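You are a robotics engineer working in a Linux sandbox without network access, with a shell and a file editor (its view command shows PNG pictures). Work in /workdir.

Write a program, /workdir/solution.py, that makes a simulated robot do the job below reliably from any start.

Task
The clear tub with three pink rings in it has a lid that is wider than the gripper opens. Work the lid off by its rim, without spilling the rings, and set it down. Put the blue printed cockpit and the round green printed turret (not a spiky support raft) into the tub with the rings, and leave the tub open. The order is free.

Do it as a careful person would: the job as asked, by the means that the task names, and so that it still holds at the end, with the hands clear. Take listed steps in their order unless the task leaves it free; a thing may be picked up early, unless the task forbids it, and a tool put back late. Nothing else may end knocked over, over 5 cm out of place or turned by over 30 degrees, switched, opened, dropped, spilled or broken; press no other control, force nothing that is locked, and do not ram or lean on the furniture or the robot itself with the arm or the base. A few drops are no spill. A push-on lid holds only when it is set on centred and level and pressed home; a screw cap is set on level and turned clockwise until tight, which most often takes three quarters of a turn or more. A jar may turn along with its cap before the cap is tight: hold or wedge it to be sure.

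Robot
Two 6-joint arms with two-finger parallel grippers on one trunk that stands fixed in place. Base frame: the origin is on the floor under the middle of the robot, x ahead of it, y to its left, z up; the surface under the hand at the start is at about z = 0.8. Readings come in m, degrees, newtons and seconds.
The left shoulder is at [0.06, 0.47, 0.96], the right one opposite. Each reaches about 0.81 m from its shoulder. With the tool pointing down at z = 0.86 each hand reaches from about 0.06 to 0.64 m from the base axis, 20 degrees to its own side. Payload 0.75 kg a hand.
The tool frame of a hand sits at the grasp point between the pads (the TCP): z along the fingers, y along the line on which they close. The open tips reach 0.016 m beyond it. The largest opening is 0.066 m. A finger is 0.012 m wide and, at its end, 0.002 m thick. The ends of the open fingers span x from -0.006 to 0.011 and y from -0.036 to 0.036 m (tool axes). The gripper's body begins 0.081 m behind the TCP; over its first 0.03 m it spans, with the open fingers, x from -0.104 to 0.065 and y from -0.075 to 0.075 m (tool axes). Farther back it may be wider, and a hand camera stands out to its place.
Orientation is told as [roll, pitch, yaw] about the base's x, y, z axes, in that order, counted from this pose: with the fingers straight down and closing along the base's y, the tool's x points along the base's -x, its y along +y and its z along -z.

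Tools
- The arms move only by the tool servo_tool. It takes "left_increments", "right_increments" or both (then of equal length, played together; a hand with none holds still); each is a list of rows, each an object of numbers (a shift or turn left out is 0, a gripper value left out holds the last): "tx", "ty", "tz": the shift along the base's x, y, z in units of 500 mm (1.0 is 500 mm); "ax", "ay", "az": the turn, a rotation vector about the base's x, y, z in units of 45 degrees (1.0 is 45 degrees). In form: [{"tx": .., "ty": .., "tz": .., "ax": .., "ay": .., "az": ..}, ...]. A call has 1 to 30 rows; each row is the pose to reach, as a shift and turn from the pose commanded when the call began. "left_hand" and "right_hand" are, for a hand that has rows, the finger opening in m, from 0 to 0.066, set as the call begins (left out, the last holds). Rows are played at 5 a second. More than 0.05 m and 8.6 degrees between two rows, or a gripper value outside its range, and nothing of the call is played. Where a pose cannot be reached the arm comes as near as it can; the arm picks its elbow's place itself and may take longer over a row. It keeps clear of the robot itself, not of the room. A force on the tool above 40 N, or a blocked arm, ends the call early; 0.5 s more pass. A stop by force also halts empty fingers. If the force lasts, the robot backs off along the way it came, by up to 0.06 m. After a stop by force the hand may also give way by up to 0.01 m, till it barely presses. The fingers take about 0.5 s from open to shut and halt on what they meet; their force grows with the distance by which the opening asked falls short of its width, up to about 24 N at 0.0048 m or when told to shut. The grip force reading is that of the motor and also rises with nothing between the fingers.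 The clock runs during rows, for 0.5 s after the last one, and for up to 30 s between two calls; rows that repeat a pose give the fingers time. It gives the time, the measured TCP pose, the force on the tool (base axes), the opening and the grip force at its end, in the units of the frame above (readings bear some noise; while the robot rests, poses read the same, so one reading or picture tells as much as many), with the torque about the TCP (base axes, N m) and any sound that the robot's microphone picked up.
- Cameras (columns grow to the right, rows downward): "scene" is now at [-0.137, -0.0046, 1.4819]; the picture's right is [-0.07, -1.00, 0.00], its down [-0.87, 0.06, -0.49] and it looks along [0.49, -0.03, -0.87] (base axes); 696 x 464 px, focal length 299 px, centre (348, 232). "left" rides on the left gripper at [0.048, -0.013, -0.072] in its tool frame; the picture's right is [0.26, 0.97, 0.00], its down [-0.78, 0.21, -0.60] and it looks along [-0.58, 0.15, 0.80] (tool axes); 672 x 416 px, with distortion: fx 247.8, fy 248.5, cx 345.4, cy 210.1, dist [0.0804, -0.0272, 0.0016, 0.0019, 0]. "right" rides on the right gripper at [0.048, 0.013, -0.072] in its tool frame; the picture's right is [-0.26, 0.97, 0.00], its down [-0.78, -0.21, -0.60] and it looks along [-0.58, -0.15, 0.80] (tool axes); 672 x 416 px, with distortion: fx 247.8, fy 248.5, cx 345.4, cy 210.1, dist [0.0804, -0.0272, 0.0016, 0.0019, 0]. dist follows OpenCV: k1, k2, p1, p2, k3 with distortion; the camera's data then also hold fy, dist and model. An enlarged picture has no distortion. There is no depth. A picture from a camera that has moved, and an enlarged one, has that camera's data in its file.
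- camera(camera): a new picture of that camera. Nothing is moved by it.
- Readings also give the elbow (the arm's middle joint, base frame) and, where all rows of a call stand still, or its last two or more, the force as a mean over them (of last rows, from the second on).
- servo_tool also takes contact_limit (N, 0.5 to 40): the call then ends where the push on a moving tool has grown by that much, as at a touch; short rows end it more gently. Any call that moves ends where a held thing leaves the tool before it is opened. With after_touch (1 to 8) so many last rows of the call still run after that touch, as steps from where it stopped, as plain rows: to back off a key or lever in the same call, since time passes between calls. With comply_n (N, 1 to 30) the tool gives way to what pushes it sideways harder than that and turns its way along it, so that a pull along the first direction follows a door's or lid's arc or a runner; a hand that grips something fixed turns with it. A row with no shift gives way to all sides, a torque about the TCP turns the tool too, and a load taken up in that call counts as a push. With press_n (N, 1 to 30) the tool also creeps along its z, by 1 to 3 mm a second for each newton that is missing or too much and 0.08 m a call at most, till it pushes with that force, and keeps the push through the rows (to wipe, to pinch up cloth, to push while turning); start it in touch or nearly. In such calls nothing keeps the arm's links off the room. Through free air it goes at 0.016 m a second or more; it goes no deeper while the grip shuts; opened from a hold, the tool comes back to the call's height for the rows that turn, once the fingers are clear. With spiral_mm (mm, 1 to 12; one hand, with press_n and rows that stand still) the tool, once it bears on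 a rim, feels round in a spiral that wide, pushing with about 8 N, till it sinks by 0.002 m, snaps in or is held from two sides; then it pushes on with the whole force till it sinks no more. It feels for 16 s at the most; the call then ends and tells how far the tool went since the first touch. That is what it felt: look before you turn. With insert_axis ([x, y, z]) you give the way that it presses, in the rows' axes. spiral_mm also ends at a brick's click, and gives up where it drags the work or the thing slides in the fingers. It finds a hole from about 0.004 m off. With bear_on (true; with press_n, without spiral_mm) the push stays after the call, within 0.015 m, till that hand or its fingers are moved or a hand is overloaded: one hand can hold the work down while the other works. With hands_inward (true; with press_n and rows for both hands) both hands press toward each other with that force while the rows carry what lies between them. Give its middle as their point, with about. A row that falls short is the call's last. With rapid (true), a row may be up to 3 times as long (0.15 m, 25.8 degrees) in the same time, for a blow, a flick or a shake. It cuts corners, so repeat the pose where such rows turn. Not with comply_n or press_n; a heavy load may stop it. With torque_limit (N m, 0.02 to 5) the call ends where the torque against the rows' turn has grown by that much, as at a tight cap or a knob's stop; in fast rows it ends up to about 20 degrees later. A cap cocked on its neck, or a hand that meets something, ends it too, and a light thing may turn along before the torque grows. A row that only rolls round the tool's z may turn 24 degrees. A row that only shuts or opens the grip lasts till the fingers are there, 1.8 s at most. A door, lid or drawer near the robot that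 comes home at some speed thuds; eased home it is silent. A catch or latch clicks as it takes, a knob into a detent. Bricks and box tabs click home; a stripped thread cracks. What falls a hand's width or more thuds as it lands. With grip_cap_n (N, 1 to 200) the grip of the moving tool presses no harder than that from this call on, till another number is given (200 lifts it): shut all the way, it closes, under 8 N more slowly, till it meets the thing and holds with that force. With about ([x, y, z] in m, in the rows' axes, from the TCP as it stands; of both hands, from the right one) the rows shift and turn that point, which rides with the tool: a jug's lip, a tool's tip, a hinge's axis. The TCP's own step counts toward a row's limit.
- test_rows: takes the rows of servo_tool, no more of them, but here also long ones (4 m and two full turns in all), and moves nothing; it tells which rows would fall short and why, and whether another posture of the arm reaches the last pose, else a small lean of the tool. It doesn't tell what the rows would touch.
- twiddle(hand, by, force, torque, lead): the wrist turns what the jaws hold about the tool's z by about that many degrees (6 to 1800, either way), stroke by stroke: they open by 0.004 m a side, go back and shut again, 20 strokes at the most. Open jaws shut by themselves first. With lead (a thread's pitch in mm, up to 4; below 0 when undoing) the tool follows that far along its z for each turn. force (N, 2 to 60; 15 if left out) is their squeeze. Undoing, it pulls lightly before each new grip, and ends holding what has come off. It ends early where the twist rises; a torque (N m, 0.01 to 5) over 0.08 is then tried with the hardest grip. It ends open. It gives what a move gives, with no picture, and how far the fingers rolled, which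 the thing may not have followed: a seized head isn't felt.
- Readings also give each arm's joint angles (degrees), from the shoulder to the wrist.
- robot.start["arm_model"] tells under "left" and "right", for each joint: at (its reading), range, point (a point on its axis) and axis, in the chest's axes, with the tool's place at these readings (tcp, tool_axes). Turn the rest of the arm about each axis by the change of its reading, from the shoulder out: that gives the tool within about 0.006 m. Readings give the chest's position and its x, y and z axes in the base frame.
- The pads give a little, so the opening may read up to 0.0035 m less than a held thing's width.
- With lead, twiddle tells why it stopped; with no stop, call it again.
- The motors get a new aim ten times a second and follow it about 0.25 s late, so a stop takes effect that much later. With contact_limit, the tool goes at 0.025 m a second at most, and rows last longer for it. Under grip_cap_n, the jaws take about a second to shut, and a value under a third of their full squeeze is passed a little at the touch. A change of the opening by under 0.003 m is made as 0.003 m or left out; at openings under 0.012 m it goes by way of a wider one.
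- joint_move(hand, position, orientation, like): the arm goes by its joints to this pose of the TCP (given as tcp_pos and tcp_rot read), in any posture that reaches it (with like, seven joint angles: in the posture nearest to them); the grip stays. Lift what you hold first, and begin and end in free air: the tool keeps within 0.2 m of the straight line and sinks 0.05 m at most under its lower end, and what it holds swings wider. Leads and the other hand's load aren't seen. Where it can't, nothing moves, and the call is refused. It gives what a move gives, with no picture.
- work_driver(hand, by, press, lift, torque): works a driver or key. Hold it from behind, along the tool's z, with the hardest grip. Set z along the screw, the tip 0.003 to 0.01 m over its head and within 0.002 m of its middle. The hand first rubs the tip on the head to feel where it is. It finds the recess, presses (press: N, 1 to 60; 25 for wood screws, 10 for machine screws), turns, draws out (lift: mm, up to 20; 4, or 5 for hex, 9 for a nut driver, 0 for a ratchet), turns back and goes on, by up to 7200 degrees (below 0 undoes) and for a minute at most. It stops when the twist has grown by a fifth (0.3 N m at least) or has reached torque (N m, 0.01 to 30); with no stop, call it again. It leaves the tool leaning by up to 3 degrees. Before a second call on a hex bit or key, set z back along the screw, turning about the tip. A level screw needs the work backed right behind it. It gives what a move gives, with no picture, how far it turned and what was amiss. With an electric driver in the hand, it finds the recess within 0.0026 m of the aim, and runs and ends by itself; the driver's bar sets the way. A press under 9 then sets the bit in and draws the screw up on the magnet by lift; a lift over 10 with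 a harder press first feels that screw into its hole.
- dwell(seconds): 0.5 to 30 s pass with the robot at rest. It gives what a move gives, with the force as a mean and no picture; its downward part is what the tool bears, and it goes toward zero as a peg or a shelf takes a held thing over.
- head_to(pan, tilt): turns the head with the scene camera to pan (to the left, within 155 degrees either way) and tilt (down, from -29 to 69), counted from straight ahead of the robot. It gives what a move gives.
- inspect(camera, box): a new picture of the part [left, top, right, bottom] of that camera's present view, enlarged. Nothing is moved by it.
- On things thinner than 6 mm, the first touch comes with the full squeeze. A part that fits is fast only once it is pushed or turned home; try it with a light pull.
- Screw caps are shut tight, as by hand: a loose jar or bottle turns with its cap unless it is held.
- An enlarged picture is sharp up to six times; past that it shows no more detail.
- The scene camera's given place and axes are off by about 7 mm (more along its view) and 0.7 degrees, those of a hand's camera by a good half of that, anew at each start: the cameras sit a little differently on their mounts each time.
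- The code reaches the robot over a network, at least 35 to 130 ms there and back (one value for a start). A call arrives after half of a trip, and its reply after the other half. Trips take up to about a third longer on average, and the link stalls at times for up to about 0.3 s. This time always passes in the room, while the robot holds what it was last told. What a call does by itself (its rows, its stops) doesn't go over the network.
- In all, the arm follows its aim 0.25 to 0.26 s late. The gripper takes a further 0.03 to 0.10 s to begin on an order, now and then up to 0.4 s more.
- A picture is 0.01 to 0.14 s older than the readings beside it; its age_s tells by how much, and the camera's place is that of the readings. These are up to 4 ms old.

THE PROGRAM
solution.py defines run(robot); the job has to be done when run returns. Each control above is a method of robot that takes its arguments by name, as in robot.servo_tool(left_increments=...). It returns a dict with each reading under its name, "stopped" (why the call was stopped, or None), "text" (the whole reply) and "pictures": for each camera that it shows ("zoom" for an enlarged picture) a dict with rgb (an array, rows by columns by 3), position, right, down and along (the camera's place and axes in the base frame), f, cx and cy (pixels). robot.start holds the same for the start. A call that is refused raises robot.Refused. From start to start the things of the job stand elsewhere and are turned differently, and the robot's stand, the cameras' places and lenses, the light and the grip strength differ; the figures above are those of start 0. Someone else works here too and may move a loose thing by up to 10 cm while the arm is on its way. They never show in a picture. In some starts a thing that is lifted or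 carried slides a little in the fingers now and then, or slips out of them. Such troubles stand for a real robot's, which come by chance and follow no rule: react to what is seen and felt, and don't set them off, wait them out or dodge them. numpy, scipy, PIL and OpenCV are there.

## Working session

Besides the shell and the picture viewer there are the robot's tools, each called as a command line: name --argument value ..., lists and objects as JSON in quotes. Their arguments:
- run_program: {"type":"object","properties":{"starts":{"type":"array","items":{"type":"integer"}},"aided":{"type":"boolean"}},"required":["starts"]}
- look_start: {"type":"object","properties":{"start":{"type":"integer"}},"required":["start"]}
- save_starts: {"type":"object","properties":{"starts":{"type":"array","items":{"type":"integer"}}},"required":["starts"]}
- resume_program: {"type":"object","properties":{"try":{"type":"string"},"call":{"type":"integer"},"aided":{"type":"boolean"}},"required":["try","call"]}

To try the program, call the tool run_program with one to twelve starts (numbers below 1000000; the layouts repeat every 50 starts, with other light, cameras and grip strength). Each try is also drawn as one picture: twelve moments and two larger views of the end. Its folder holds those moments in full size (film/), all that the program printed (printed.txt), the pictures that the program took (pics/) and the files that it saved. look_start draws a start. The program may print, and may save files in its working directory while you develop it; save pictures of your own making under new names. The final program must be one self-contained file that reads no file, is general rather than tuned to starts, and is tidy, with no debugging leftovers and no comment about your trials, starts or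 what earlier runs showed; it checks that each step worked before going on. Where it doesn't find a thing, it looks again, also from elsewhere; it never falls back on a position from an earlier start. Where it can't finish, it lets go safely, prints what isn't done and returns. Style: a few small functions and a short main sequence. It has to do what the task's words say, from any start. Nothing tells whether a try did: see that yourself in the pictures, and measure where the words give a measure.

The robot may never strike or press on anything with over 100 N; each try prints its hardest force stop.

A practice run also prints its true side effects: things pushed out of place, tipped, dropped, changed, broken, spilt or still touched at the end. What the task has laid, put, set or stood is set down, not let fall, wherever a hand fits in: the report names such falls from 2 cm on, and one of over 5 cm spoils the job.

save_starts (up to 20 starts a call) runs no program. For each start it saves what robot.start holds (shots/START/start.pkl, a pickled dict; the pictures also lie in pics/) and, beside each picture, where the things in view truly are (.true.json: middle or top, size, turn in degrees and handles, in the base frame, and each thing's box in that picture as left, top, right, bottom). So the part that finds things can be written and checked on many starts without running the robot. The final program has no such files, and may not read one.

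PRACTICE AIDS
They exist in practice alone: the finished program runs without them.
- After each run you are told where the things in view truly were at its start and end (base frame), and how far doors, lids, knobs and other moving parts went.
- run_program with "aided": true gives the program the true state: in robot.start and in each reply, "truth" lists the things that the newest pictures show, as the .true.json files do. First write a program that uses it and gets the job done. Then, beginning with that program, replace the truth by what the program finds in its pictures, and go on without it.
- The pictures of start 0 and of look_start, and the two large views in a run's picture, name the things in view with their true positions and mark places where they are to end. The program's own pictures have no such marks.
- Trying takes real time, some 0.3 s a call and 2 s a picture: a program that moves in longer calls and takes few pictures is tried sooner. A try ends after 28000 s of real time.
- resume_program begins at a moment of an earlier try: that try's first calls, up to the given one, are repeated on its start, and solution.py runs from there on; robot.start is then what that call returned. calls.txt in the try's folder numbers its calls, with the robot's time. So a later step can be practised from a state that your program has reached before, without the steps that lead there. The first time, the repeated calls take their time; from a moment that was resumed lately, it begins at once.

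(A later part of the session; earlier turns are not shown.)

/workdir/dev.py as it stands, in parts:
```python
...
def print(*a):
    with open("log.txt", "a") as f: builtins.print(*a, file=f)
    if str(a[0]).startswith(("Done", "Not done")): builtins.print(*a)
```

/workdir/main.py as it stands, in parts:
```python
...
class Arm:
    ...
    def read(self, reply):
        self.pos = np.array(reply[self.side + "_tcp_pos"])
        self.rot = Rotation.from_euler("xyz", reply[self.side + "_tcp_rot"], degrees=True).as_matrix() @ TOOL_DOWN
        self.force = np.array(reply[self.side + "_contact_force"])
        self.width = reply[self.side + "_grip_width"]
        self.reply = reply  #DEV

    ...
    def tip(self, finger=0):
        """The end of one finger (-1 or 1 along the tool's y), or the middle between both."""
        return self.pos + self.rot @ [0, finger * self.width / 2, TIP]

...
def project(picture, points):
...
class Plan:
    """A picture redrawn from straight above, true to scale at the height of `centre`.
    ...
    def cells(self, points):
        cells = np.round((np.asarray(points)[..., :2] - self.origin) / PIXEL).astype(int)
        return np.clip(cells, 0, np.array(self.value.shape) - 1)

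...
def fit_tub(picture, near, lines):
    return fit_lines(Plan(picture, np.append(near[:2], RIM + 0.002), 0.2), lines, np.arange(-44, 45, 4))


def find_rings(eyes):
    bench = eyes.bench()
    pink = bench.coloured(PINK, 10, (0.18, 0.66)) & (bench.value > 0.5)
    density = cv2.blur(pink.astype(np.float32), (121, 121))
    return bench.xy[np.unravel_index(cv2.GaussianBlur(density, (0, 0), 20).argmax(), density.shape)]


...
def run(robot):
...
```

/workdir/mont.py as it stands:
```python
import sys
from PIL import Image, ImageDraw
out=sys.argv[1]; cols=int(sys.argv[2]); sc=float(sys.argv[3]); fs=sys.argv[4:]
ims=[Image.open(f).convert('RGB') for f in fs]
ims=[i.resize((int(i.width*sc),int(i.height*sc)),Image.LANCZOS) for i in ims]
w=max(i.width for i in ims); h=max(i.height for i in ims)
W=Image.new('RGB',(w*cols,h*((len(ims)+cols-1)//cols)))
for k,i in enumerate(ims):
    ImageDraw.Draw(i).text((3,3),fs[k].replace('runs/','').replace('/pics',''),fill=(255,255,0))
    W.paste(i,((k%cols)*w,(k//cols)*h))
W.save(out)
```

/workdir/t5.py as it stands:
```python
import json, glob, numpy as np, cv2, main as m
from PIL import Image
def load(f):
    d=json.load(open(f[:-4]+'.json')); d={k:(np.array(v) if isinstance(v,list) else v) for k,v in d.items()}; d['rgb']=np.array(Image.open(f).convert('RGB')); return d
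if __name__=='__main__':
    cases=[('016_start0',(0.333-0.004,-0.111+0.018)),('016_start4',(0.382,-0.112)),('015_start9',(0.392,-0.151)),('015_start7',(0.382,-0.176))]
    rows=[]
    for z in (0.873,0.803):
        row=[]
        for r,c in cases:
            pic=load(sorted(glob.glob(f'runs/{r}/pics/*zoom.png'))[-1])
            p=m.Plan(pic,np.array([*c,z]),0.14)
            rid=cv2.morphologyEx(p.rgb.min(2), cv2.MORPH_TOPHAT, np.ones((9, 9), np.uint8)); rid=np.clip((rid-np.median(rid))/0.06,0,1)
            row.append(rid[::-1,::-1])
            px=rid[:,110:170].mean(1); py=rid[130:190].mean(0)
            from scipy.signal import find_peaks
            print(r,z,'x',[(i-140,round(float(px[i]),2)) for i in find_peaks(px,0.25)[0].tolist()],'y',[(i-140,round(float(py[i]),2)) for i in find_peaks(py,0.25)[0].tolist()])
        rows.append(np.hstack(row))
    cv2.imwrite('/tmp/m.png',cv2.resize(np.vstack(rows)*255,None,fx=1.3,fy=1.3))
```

View /tmp/a.png

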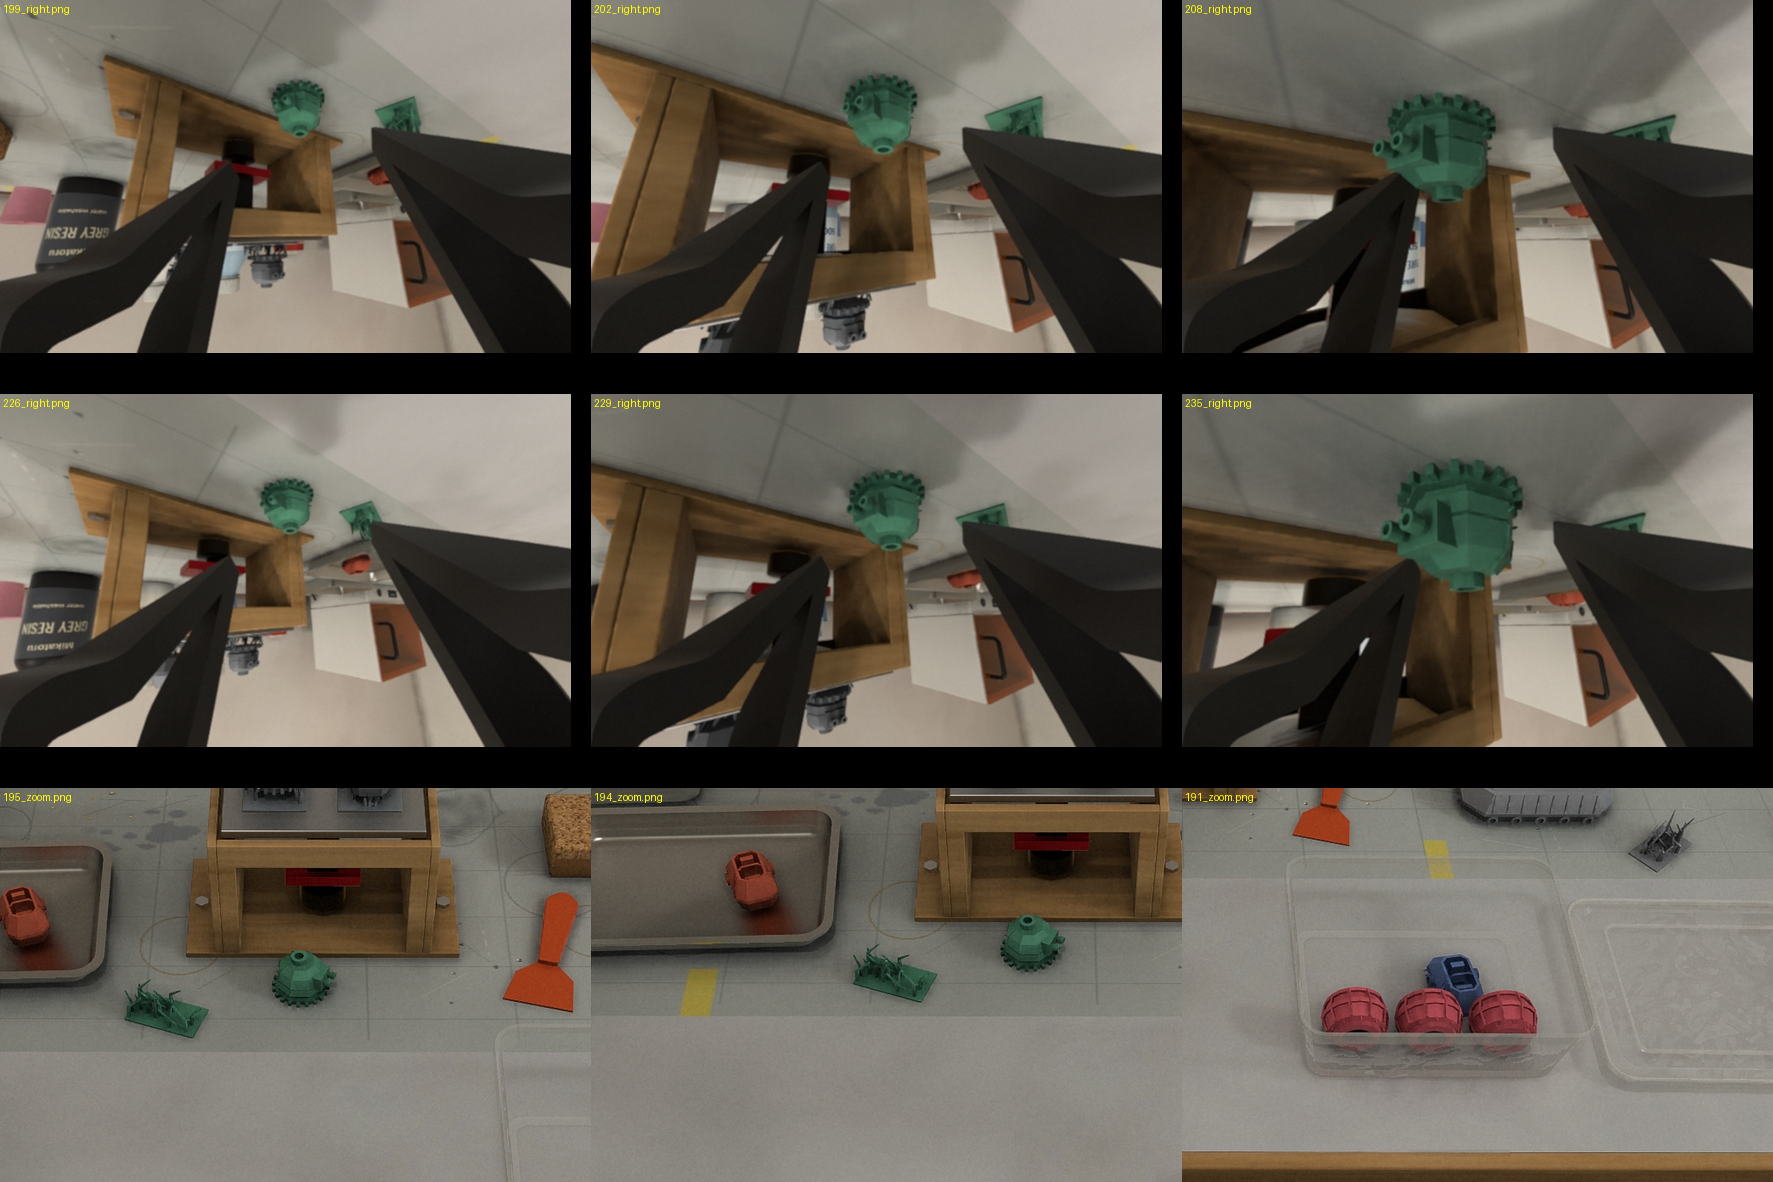

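```bash
cd /workdir && cat > plot.py <<'E'
import numpy as np, cv2
def scatter(sets, xl, yl, title, size=(480,380)):
    im=np.full((size[1],size[0],3),255,np.uint8)
    f=lambda x,y:(int(40+(x-xl[0])/(xl[1]-xl[0])*(size[0]-50)),int(size[1]-25-(y-yl[0])/(yl[1]-yl[0])*(size[1]-45)))
    for x in np.linspace(*xl,6):
        cv2.line(im,f(x,yl[0]),f(x,yl[1]),(225,225,225)); cv2.putText(im,f'{x:.4g}',(f(x,0)[0]-12,size[1]-8),0,0.38,(0,0,0))
    for y in np.linspace(*yl,6):
        cv2.line(im,f(xl[0],y),f(xl[1],y),(225,225,225)); cv2.putText(im,f'{y:.3g}',(2,f(0,y)[1]+4),0,0.38,(0,0,0))
    for xs,ys,c in sets:
        for x,y in zip(xs,ys): cv2.circle(im,f(x,y),2,c,-1)
    cv2.putText(im,title,(45,14),0,0.45,(0,0,0)); return im
E
cat > /tmp/p.py <<'E'
import pickle,numpy as np,cv2,sys
sys.path.insert(0,'/workdir'); from plot import scatter
rows=pickle.load(open('/tmp/rows12.pkl','rb'))
out=[]
for z in (True,False):
  S=[([r for r in rows if r['name']==n and (r['cam']=='zoom')==z],c) for n,c in (('ockpit',(255,0,0)),('turret',(0,170,0)),('raft',(0,0,255)))]
  g=lambda fx,fy:[([fx(r) for r in R],[fy(r) for r in R],c) for R,c in S]
  out.append(np.hstack([scatter(g(lambda r:r['area'],lambda r:r['rad']),(0,2000),(5,20),f'zoom={z} area/rad'),
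     scatter(g(lambda r:r['e'],lambda r:r['rad']),(15,90),(5,20),'elev/rad'),
     scatter(g(lambda r:r['ev'][0]/r['ev'][1],lambda r:np.pi*r['rad']**2/r['area']),(0,1),(0,1),'aspect/compact')]))
cv2.imwrite('/tmp/a.png',np.vstack(out))
E
python /tmp/p.py
```

```text
(no output)
```

View /tmp/a.png

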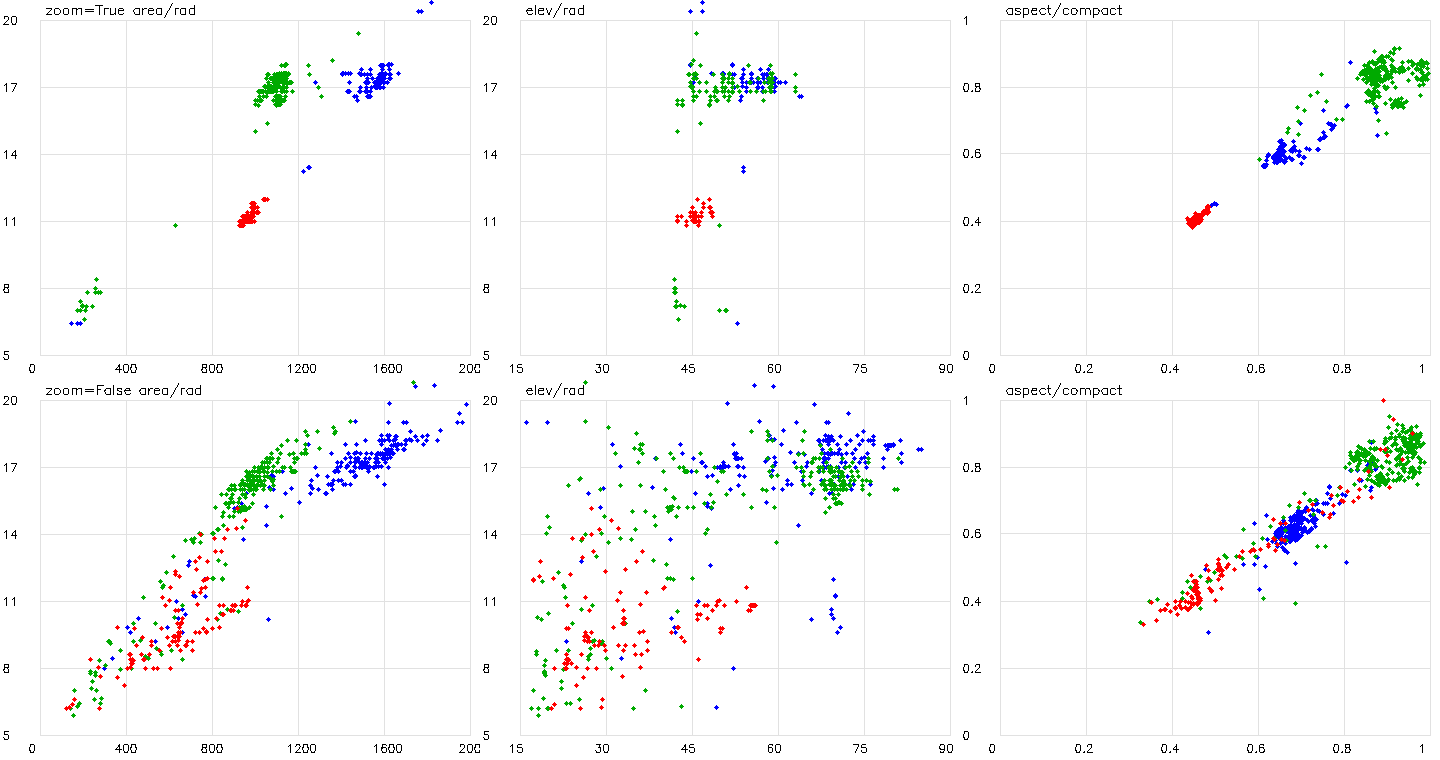

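```bash
cd /workdir && cat > t13.py <<'E'
import glob, pickle, numpy as np, cv2, main as m
from scipy.spatial.transform import Rotation as R
tiles=[]
for s in range(0,20):
    st=pickle.load(open(f'shots/{s}/start.pkl','rb'))
    class Rb: start=st
    for side in ('left','right'):
        arm=m.Arm(Rb,side,[]); pic=st['pictures'][side]
        # plan in the tool's frame through the fingertips
        Q=(arm.rot@m.TOOL_DOWN).T
        p2=dict(pic,position=Q@(np.array(pic['position'])-arm.tip()),**{k:Q@np.array(pic[k]) for k in('right','down','along')})
        m.PIXEL=0.00025
        plan=m.Plan(p2,np.zeros(3),np.array([0.015,0.045]))
        im=(np.clip(plan.rgb,0,1)*255).astype(np.uint8)[...,::-1].copy()
        for y in (-0.033,0.033):
            for x in (-0.006,0.006):
                c=plan.cells([x,y]); cv2.circle(im,(int(c[1]),int(c[0])),2,(0,0,255),-1)
        cv2.putText(im,f'{s}{side[0]}',(160,110),0,0.5,(255,0,0))
        tiles.append(im)
cv2.imwrite('/tmp/a.png',np.vstack([np.hstack(tiles[i:i+4]) for i in range(0,32,4)]))
E
python t13.py
```

```text
(no output)
```

View /tmp/a.png

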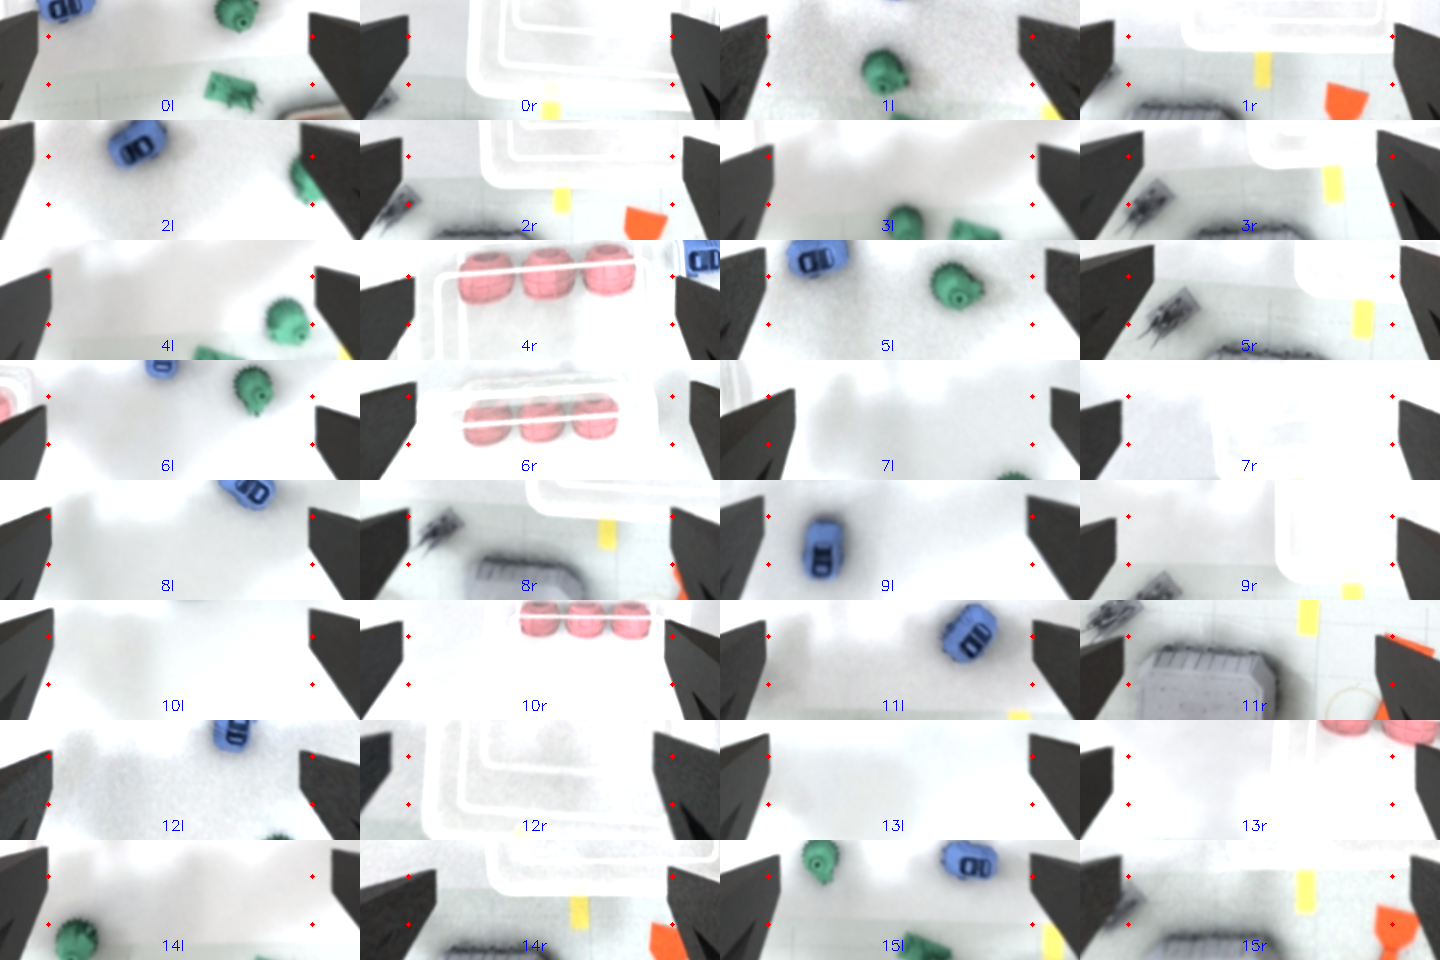

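```bash
cd /workdir && grep -h "^   tub Seen" -m1 runs/0{17,18,19,22,23}_*/log.txt | sed 's/.*score=np.float32(\(.....\).*/\1/' | sort | tr '\n' ' '; echo; echo now; grep -h "^   now\|clamped" runs/0{19,22,23}_*/log.txt | sed 's/.*score=np.float32(\(....\).*/\1/' | sort | uniq -c | tr '\n' ' '; echo; echo "grip force at width"; grep -h -B1 "^   width" runs/023_*/log.txt | grep "^#" | sed 's/.* w \([^ ]*\) \([^ ]*\) .*/\1:\2/' | tr '\n' ' '; echo; sed -n '/popped True toe 7.5/,/LID/p' runs/023_start3/log.txt | cut -c1-170 | grep -v TRUE | tail -22; echo; sed -n '/GRASP right green/,/width/p' runs/023_start58/log.txt | head -24 | cut -c1-200
```

```text
0.341 0.344 0.351 0.352 0.354 0.359 0.362 0.363 0.364 0.365 0.370 0.371 0.372 0.372 0.374 0.376 0.376 0.381 0.382 0.384 0.385 0.386 0.386 0.386 0.387 0.388 0.388 0.390 0.390 0.391 0.391 0.391 0.392 0.396 0.399 0.403 0.406 0.407 0.424 0.429 
now
      2 0.31       7 0.32      12 0.33       5 0.34      12 0.35       8 0.36       5 0.37       9 0.38      14 0.39       6 0.40       9 0.41       7 0.42       6 0.43       7 0.44       1 0.45       1 0.46 
grip force at width
0.0294:32.7 0.0313:32.4 0.0267:33.0 0.0309:32.8 0.0309:33.2 0.0347:33.1 0.0351:33.1 0.0312:23.3 0.037:23.5 0.0357:23.0 0.0356:32.6 0.0369:33.2 0.0308:32.8 0.0309:32.2 0.0309:33.1 0.0313:33.0 0.0231:32.5 0.0:25.9 0.0:23.5 0.0:25.5 0.0:22.6 0.0:25.4 0.0:25.6 0.0355:32.7 0.0309:33.3 0.0309:33.5 0.0308:30.8 0.0364:31.0 0.0301:33.0 0.031:33.1 0.0333:32.9 0.0356:32.7 0.0365:31.3 0.031:31.5 0.031:31.0 0.0309:33.2 0.0316:32.7 0.0364:32.9 0.0362:33.5 0.031:29.8 0.0358:29.1 0.0362:29.1 0.031:23.6 0.031:23.3 0.0314:23.0 
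# l 113.4 [0.3424, 0.0363, 0.8368] [-1.1, -50.7, -88.3] F [9.9, -10.0, -6.8] w 0.056 0.1 J [45, 30, 0, 110, 90, 33, -122]
# l 114.9 [0.3437, 0.0356, 0.9744] [-1.8, -50.6, -87.6] F [-1.4, 0.3, -8.3] w 0.056 0.1 J [45, 14, 0, 103, 60, 40, -84]
# l 118.3 [0.2819, 0.4461, 1.0765] [0.8, -0.8, -2.1] F [-3.1, -0.2, -8.2] w 0.0659 0.0 J [7, -26, 0, 112, -1, 93, 5]
# r 119.9 [0.3628, -0.2093, 0.8868] [69.8, -0.3, 0.9] F [-4.6, -2.3, 4.4] w 0.0139 32.8 J [14, 22, 0, 129, 90, 66, -59]
# r 121.2 [0.361, -0.2092, 0.9082] [69.5, 1.4, 0.7] F [-0.4, 0.5, -8.8] w 0.0125 33.7 J [14, 18, 0, 129, 88, 66, -52]
# r 122.6 [0.3612, -0.209, 0.9095] [69.5, 1.4, 0.7] F [3.1, -0.5, -8.7] w 0.0185 0.1 J [14, 17, 0, 129, 88, 66, -52]
# r 123.7 [0.3613, -0.2089, 0.9108] [69.6, 0.9, 0.8] F [4.4, 0.1, -2.4] w 0.012 33.0 J [14, 17, 0, 129, 88, 66, -52]
# r 125.3 [0.3624, -0.2062, 0.944] [79.6, -0.4, 1.2] F [6.7, 2.8, -4.2] w 0.0099 32.5 J [12, 17, 0, 129, 94, 75, -56]
# r 126.9 [0.3607, -0.2077, 0.9747] [90.1, -1.0, 0.6] F [-0.5, 1.6, 5.2] w 0.0099 33.0 J [12, 18, 0, 130, 99, 84, -59]
   tub Seen(pos=array([ 0.459, -0.095,  0.874]), yaw=np.float64(3.0), score=np.float32(0.20991382))
   rings [-0.021  0.012] None
# r 132.2 [0.3693, -0.4399, 0.9611] [90.7, 0.1, 0.7] F [-8.5, 6.1, 3.9] w 0.0099 33.0 J [-28, 26, 0, 120, 66, 107, -58]
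# r 134.0 [0.3701, -0.4401, 0.8945] [75.1, -0.1, 1.2] F [-1.6, -0.2, 6.1] w 0.0099 33.3 J [-27, 28, 0, 120, 58, 92, -62]
# r 135.4 [0.3682, -0.4403, 0.8642] [67.3, 0.3, 0.8] F [7.0, -6.2, -3.2] w 0.0113 32.9 J [-26, 28, 0, 121, 56, 84, -62]
# r 136.7 [0.3668, -0.4402, 0.8618] [66.7, 0.9, 0.7] F [7.8, -4.4, -5.5] w 0.0204 0.2 J [-26, 28, 0, 121, 55, 83, -62]
# r 137.8 [0.3679, -0.4386, 0.8464] [58.1, 0.6, 1.3] F [10.0, -5.7, -9.7] w 0.0204 0.1 J [-24, 25, 0, 122, 52, 75, -60]
# r 139.1 [0.3681, -0.4398, 0.8348] [52.3, 0.1, 1.2] F [10.8, -5.2, -9.3] w 0.0204 0.8 J [-22, 24, 0, 124, 51, 70, -58]
# r 140.9 [0.3672, -0.4757, 0.845] [51.9, 0.4, 1.5] F [-1.1, 1.6, -8.5] w 0.0265 0.1 J [-28, 24, 0, 120, 45, 74, -57]
# r 142.3 [0.3706, -0.4787, 0.9772] [52.0, 0.5, 1.5] F [1.4, 1.0, -8.9] w 0.0265 0.1 J [-28, 7, 0, 113, 43, 92, -41]
# r 144.2 [0.2843, -0.4517, 1.0656] [-0.4, 0.3, 1.4] F [1.6, -0.2, -7.2] w 0.0659 0.0 J [5, -25, 0, 114, 0, 92, 4]
   tub Seen(pos=array([ 0.353, -0.089,  0.874]), yaw=np.float64(1.0), score=np.float32(0.20546192))
   LID 0.38805825 [-0.003  0.008  0.   ] 0.5 Seen(pos=array([ 0.353, -0.089,  0.874]), yaw=np.float64(1.0), score=np.float32(0.20546192))

   GRASP right green turret -0.0297 [0.567 0.005] 36 43
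# r 193.5 [0.5563, -0.008, 0.9407] [-0.2, -35.4, 42.9] F [-18.5, -17.3, -4.1] w 0.0619 0.2 J [43, 48, 0, 44, 0, 52, 0]
# r 194.5 [0.5244, -0.0333, 0.8614] [0.3, -33.7, 43.2] F [16.6, 14.7, -4.8] w 0.0619 0.0 J [43, 43, 0, 69, 1, 35, -1]
# r 195.2 [0.5269, -0.0335, 0.8836] [-0.3, -36.4, 43.5] F [17.7, 15.3, -3.1] w 0.0619 0.0 J [43, 40, 0, 70, 0, 33, 0]
      blob gree [0.011 0.012] 2266 0.0196 0.53
   hand sees Seen(pos=array([0.578081  , 0.01620803, 0.807     ]), yaw=-140.26482434758805, score=np.float32(0.019599998)) [0.011  0.0113 0.002 ]
# r 196.3 [0.5504, -0.009, 0.8757] [0.1, -38.2, 43.1] F [-16.1, -15.5, -0.7] w 0.0619 0.0 J [43, 48, 0, 59, 0, 35, 0]
# r 197.1 [0.5523, -0.0072, 0.8555] [0.1, -36.1, 43.1] F [-16.0, -16.2, 0.1] w 0.0619 0.1 J [43, 51, 0, 56, 0, 37, 0]
      blob gree [-0.03   0.083] 318 0.0076 0.57
      blob gree [0.005 0.002] 2717 0.0206 0.49
   hand sees Seen(pos=array([0.58208062, 0.01735654, 0.807     ]), yaw=-143.01557809827264, score=np.float32(0.020590696)) [0.004  0.0011 0.    ]
# r 197.9 [0.5565, -0.005, 0.8498] [0.2, -36.2, 43.0] F [-18.2, -15.7, 1.6] w 0.0619 0.1 J [43, 52, 0, 54, 0, 38, 0]
# r 199.1 [0.5671, 0.0064, 0.8311] [0.1, -36.8, 43.0] F [-24.4, -20.8, 3.4] w 0.0618 0.1 J [43, 58, 0, 47, 0, 38, 0]
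# r 200.2 [0.5685, 0.0146, 0.8247] [0.9, -36.6, 42.5] F [14.3, 13.4, 2.2] w 0.0613 0.0 J [44, 61, 0, 42, 0, 40, 0]
   >> 200.2 stopped in row 1 (right hand): the force on the tool passed its limit at 40 N (the readings are from after the stop); the commanded pose is now the measured one
# r 202.9 [0.5694, 0.0172, 0.8244] [1.1, -37.7, 42.3] F [-7.2, -6.5, 9.3] w 0.0616 0.1 J [44, 61, 0, 43, 0, 39, 1]
   touch right [-0.0057  0.0064  0.008 ] 0.008
      blob gree [ 0.021 -0.007] 4372 0.0226 0.37
   miss 0.0068 -0.0179
# r 204.1 [0.5677, 0.02, 0.8244] [2.3, -36.2, 41.4] F [17.1, 15.1, 3.2] w 0.0616 0.0 J [44, 63, 0, 39, 1, 42, 1]
   >> 204.1 stopped in row 1 (right hand): the force on the tool passed its limit at 40 N (the readings are from after the stop); the commanded pose is now the measured one
# r 206.9 [0.5691, 0.0216, 0.8245] [2.2, -37.4, 41.3] F [3.2, 3.5, 9.4] w 0.0616 0.0 J [44, 62, 0, 40, 1, 40, 1]
# r 207.7 [0.5689, 0.0215, 0.8246] [2.3, -37.3, 41.2] F [-11.7, -11.8, 3.5] w 0.0615 0.1 J [44, 62, 0, 40, 1, 40, 1]
# r 209.2 [0.5665, 0.0235, 0.823] [2.4, -37.3, 41.4] F [-4.1, -1.6, 3.2] w 0.0231 32.5 J [44, 62, 0, 40, 1, 40, 1]
```

```bash
cd /workdir && cat t9.py; cat x3.py | head -30
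```

```text
# offline: planner on the saved starts
import glob, pickle, numpy as np, cv2, main as m, time
class FakeEyes(m.Eyes):
    def __init__(s,D): s.view=D['scene']; s.D=D
    def zoom(s,c,h): return s.D['tub'] if h>0.1 else s.D['parts']
class R: pass
m.print=lambda *a:None
for f in sorted(glob.glob('runs/012_*/data.pkl'),key=lambda f:int(f.split('start')[1].split('/')[0])):
    D=pickle.load(open(f,'rb')); e=FakeEyes(D); r=R(); r.start=pickle.load(open('shots/0/start.pkl','rb'))
    arms=[m.Arm(r,s,[]) for s in ('left','right')]
    tub=m.find_tub(e,m.LID_LINES); cl=m.Clutter(e,tub); out=[]; t=time.time()
    for p in m.PARTS:
        s=m.find_part(e,p); g=m.best_grasp(cl,arms,{p:s},[])
        d=lambda g:f"{g.arm.side[0]} {g.score:.3f} lean{np.degrees(np.arccos(min(1,-g.rot[2,2]))):.0f} yaw{m.bearing(-g.rot[:,0]):.0f} jaw{np.degrees(np.arcsin(g.rot[2,1])):.0f}"
        o=f"{p.name[-7:]} {s.pos[:2].round(3)} {d(g)}"
        if g.arm.side=='left':
            pl=m.relay_place(cl,arms,g); cl2=m.Clutter(e,tub); cl2.things=cl.others(p,s.pos)
            g2=m.best_grasp(cl2,arms,{p:m.Seen(pl,-65,0)},[g]); o+=f" -> {pl[:2].round(3)} {d(g2)}"
        out.append(o)
    print(f[14:16],' | '.join(out),round(time.time()-t,1))

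def run(robot):
    s=[]
    left, right = Arm(robot, "left", s), Arm(robot, "right", s)
    def shots():
        r=robot.inspect(camera="scene",box=[380,165,500,245])
        print("   T", [(t["name"][-7:], t["centre"], t["yaw"], t.get("tilt")) for t in r["truth"] if t["name"] in ("print tub","print tub lid")])
        robot.camera(camera="right")
    shots()
    p0, r0 = right.pos.copy(), right.rot.copy()
    for dz, d in ((0.015,0),(0.028,0)):
        right.go(p0+dz*UP+[0,0.003,0], turn([1,0,0],d)@r0, step=0.015, swing_step=3)
        shots()
    right.shift(grip=0.018, hold=1); shots()
    right.shift(grip=0.0, hold=1); shots()
    for dz, d in ((0.045,8),(0.065,12),(0.09,20)):
        right.go(p0+dz*UP+[0,0.005,0], turn([1,0,0],d)@r0, step=0.015, swing_step=3)
        shots()
```

```bash
cd /workdir && cat > t14.py <<'E'
import re, glob, sys, json, numpy as np, cv2, main as m, pickle, time
from t5 import load
from multiprocessing import Pool
m.print=lambda *a:None
class E(m.Eyes):
    def __init__(s,v): s.view=v
def work(run):
    out=[]; fs=sorted(glob.glob(run+'/pics/*.png'))
    calls=open(run+'/calls.txt').read()
    for a,b in zip(fs,fs[1:]):
        if a.endswith('scene.png') and b.endswith('zoom.png') and int(b[-12:-9])==int(a[-13:-10])+1:
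            r=m.find_rings(E(load(a))); pic=load(b)
            c,rw=m.project(pic,[np.append(r,m.RIM)])
            if abs(c[0]-pic['rgb'].shape[1]/2)>40 or abs(rw[0]-pic['rgb'].shape[0]/2)>60: continue
            L,T=(m.fit_tub(pic,r,l) for l in (m.LID_LINES,m.TUB_LINES))
            out.append(f"{b[-12:-9]}:{L.score:.2f}/{T.score:.2f}")
    return run[5:]+' '+' '.join(out)
if __name__=='__main__':
    with Pool(2) as p:
        for l in p.imap(work,sorted(glob.glob('runs/02[23]_*'))): print(l)
E
time python t14.py
```

```text
022_start0 007:0.39/0.29 009:0.39/0.28 106:0.21/0.32 144:0.22/0.31 185:0.21/0.31 218:0.20/0.30 254:0.21/0.32
022_start1 
022_start12 007:0.42/0.28 009:0.42/0.28 108:0.16/0.32 143:0.16/0.31 183:0.14/0.32 212:0.14/0.31 249:0.12/0.29
022_start13 007:0.37/0.27 009:0.37/0.28
022_start14 007:0.38/0.25 104:0.27/0.30
022_start15 
022_start16 007:0.37/0.26 009:0.37/0.26 110:0.12/0.26 147:0.11/0.26 190:0.16/0.25 219:0.16/0.26 251:0.13/0.26
022_start18 009:0.35/0.24
022_start3 007:0.39/0.24 009:0.39/0.23
022_start4 007:0.40/0.29 009:0.40/0.29 107:0.14/0.29 142:0.14/0.30 178:0.16/0.32 208:0.15/0.32 244:0.15/0.33
022_start5 008:0.35/0.28
022_start8 
023_start13 007:0.38/0.27 009:0.37/0.28 113:0.15/0.31 133:0.16/0.30 175:0.17/0.30 214:0.18/0.33 227:0.19/0.32 268:0.17/0.19 271:0.17/0.19
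023_start3 007:0.39/0.24 009:0.39/0.23 136:0.22/0.21 156:0.21/0.27 191:0.21/0.27 222:0.19/0.28 235:0.20/0.27 268:0.20/0.27 296:0.18/0.30 310:0.19/0.28
023_start55 
023_start57 
023_start58 
023_start59 006:0.43/0.26 008:0.43/0.25 093:0.21/0.31 114:0.20/0.31 140:0.16/0.33 153:0.19/0.29 191:0.17/0.28 214:0.14/0.31 226:0.17/0.29
023_start60 
023_start63 007:0.39/0.29 009:0.39/0.30 091:0.16/0.30 112:0.14/0.33 149:0.13/0.34 186:0.15/0.35 198:0.13/0.33 243:0.13/0.32 273:0.15/0.33 285:0.13/0.32
023_start64 007:0.40/0.29 009:0.40/0.29 090:0.28/0.27 111:0.20/0.36 144:0.14/0.34 159:0.19/0.34 198:0.19/0.35 224:0.16/0.38 237:0.19/0.35
023_start67 007:0.39/0.28 009:0.39/0.28 095:0.21/0.24 116:0.17/0.31 153:0.17/0.29 183:0.17/0.29 195:0.15/0.31 230:0.16/0.31 257:0.16/0.32 269:0.15/0.28
023_start69 
023_start8 
real	1m28.028s
user	2m43.576s
sys	0m5.259s
```

```bash
cd /workdir && cd runs/023_start13/pics && python ../../../mont.py /tmp/a.png 2 1.2 268_zoom.png 227_zoom.png; grep "^   tub" ../log.txt | tail -5
```

```text
   tub Seen(pos=array([ 0.446, -0.095,  0.874]), yaw=np.float64(2.0), score=np.float32(0.32091197))
   tub Seen(pos=array([ 0.357, -0.159,  0.874]), yaw=np.float64(31.0), score=np.float32(0.1806767))
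   tub Seen(pos=array([ 0.356, -0.159,  0.874]), yaw=np.float64(30.5), score=np.float32(0.185456))
   tub Seen(pos=array([ 0.358, -0.16 ,  0.874]), yaw=np.float64(31.0), score=np.float32(0.19227834))
   tub Seen(pos=array([ 0.357, -0.159,  0.874]), yaw=np.float64(31.0), score=np.float32(0.18098538))
```

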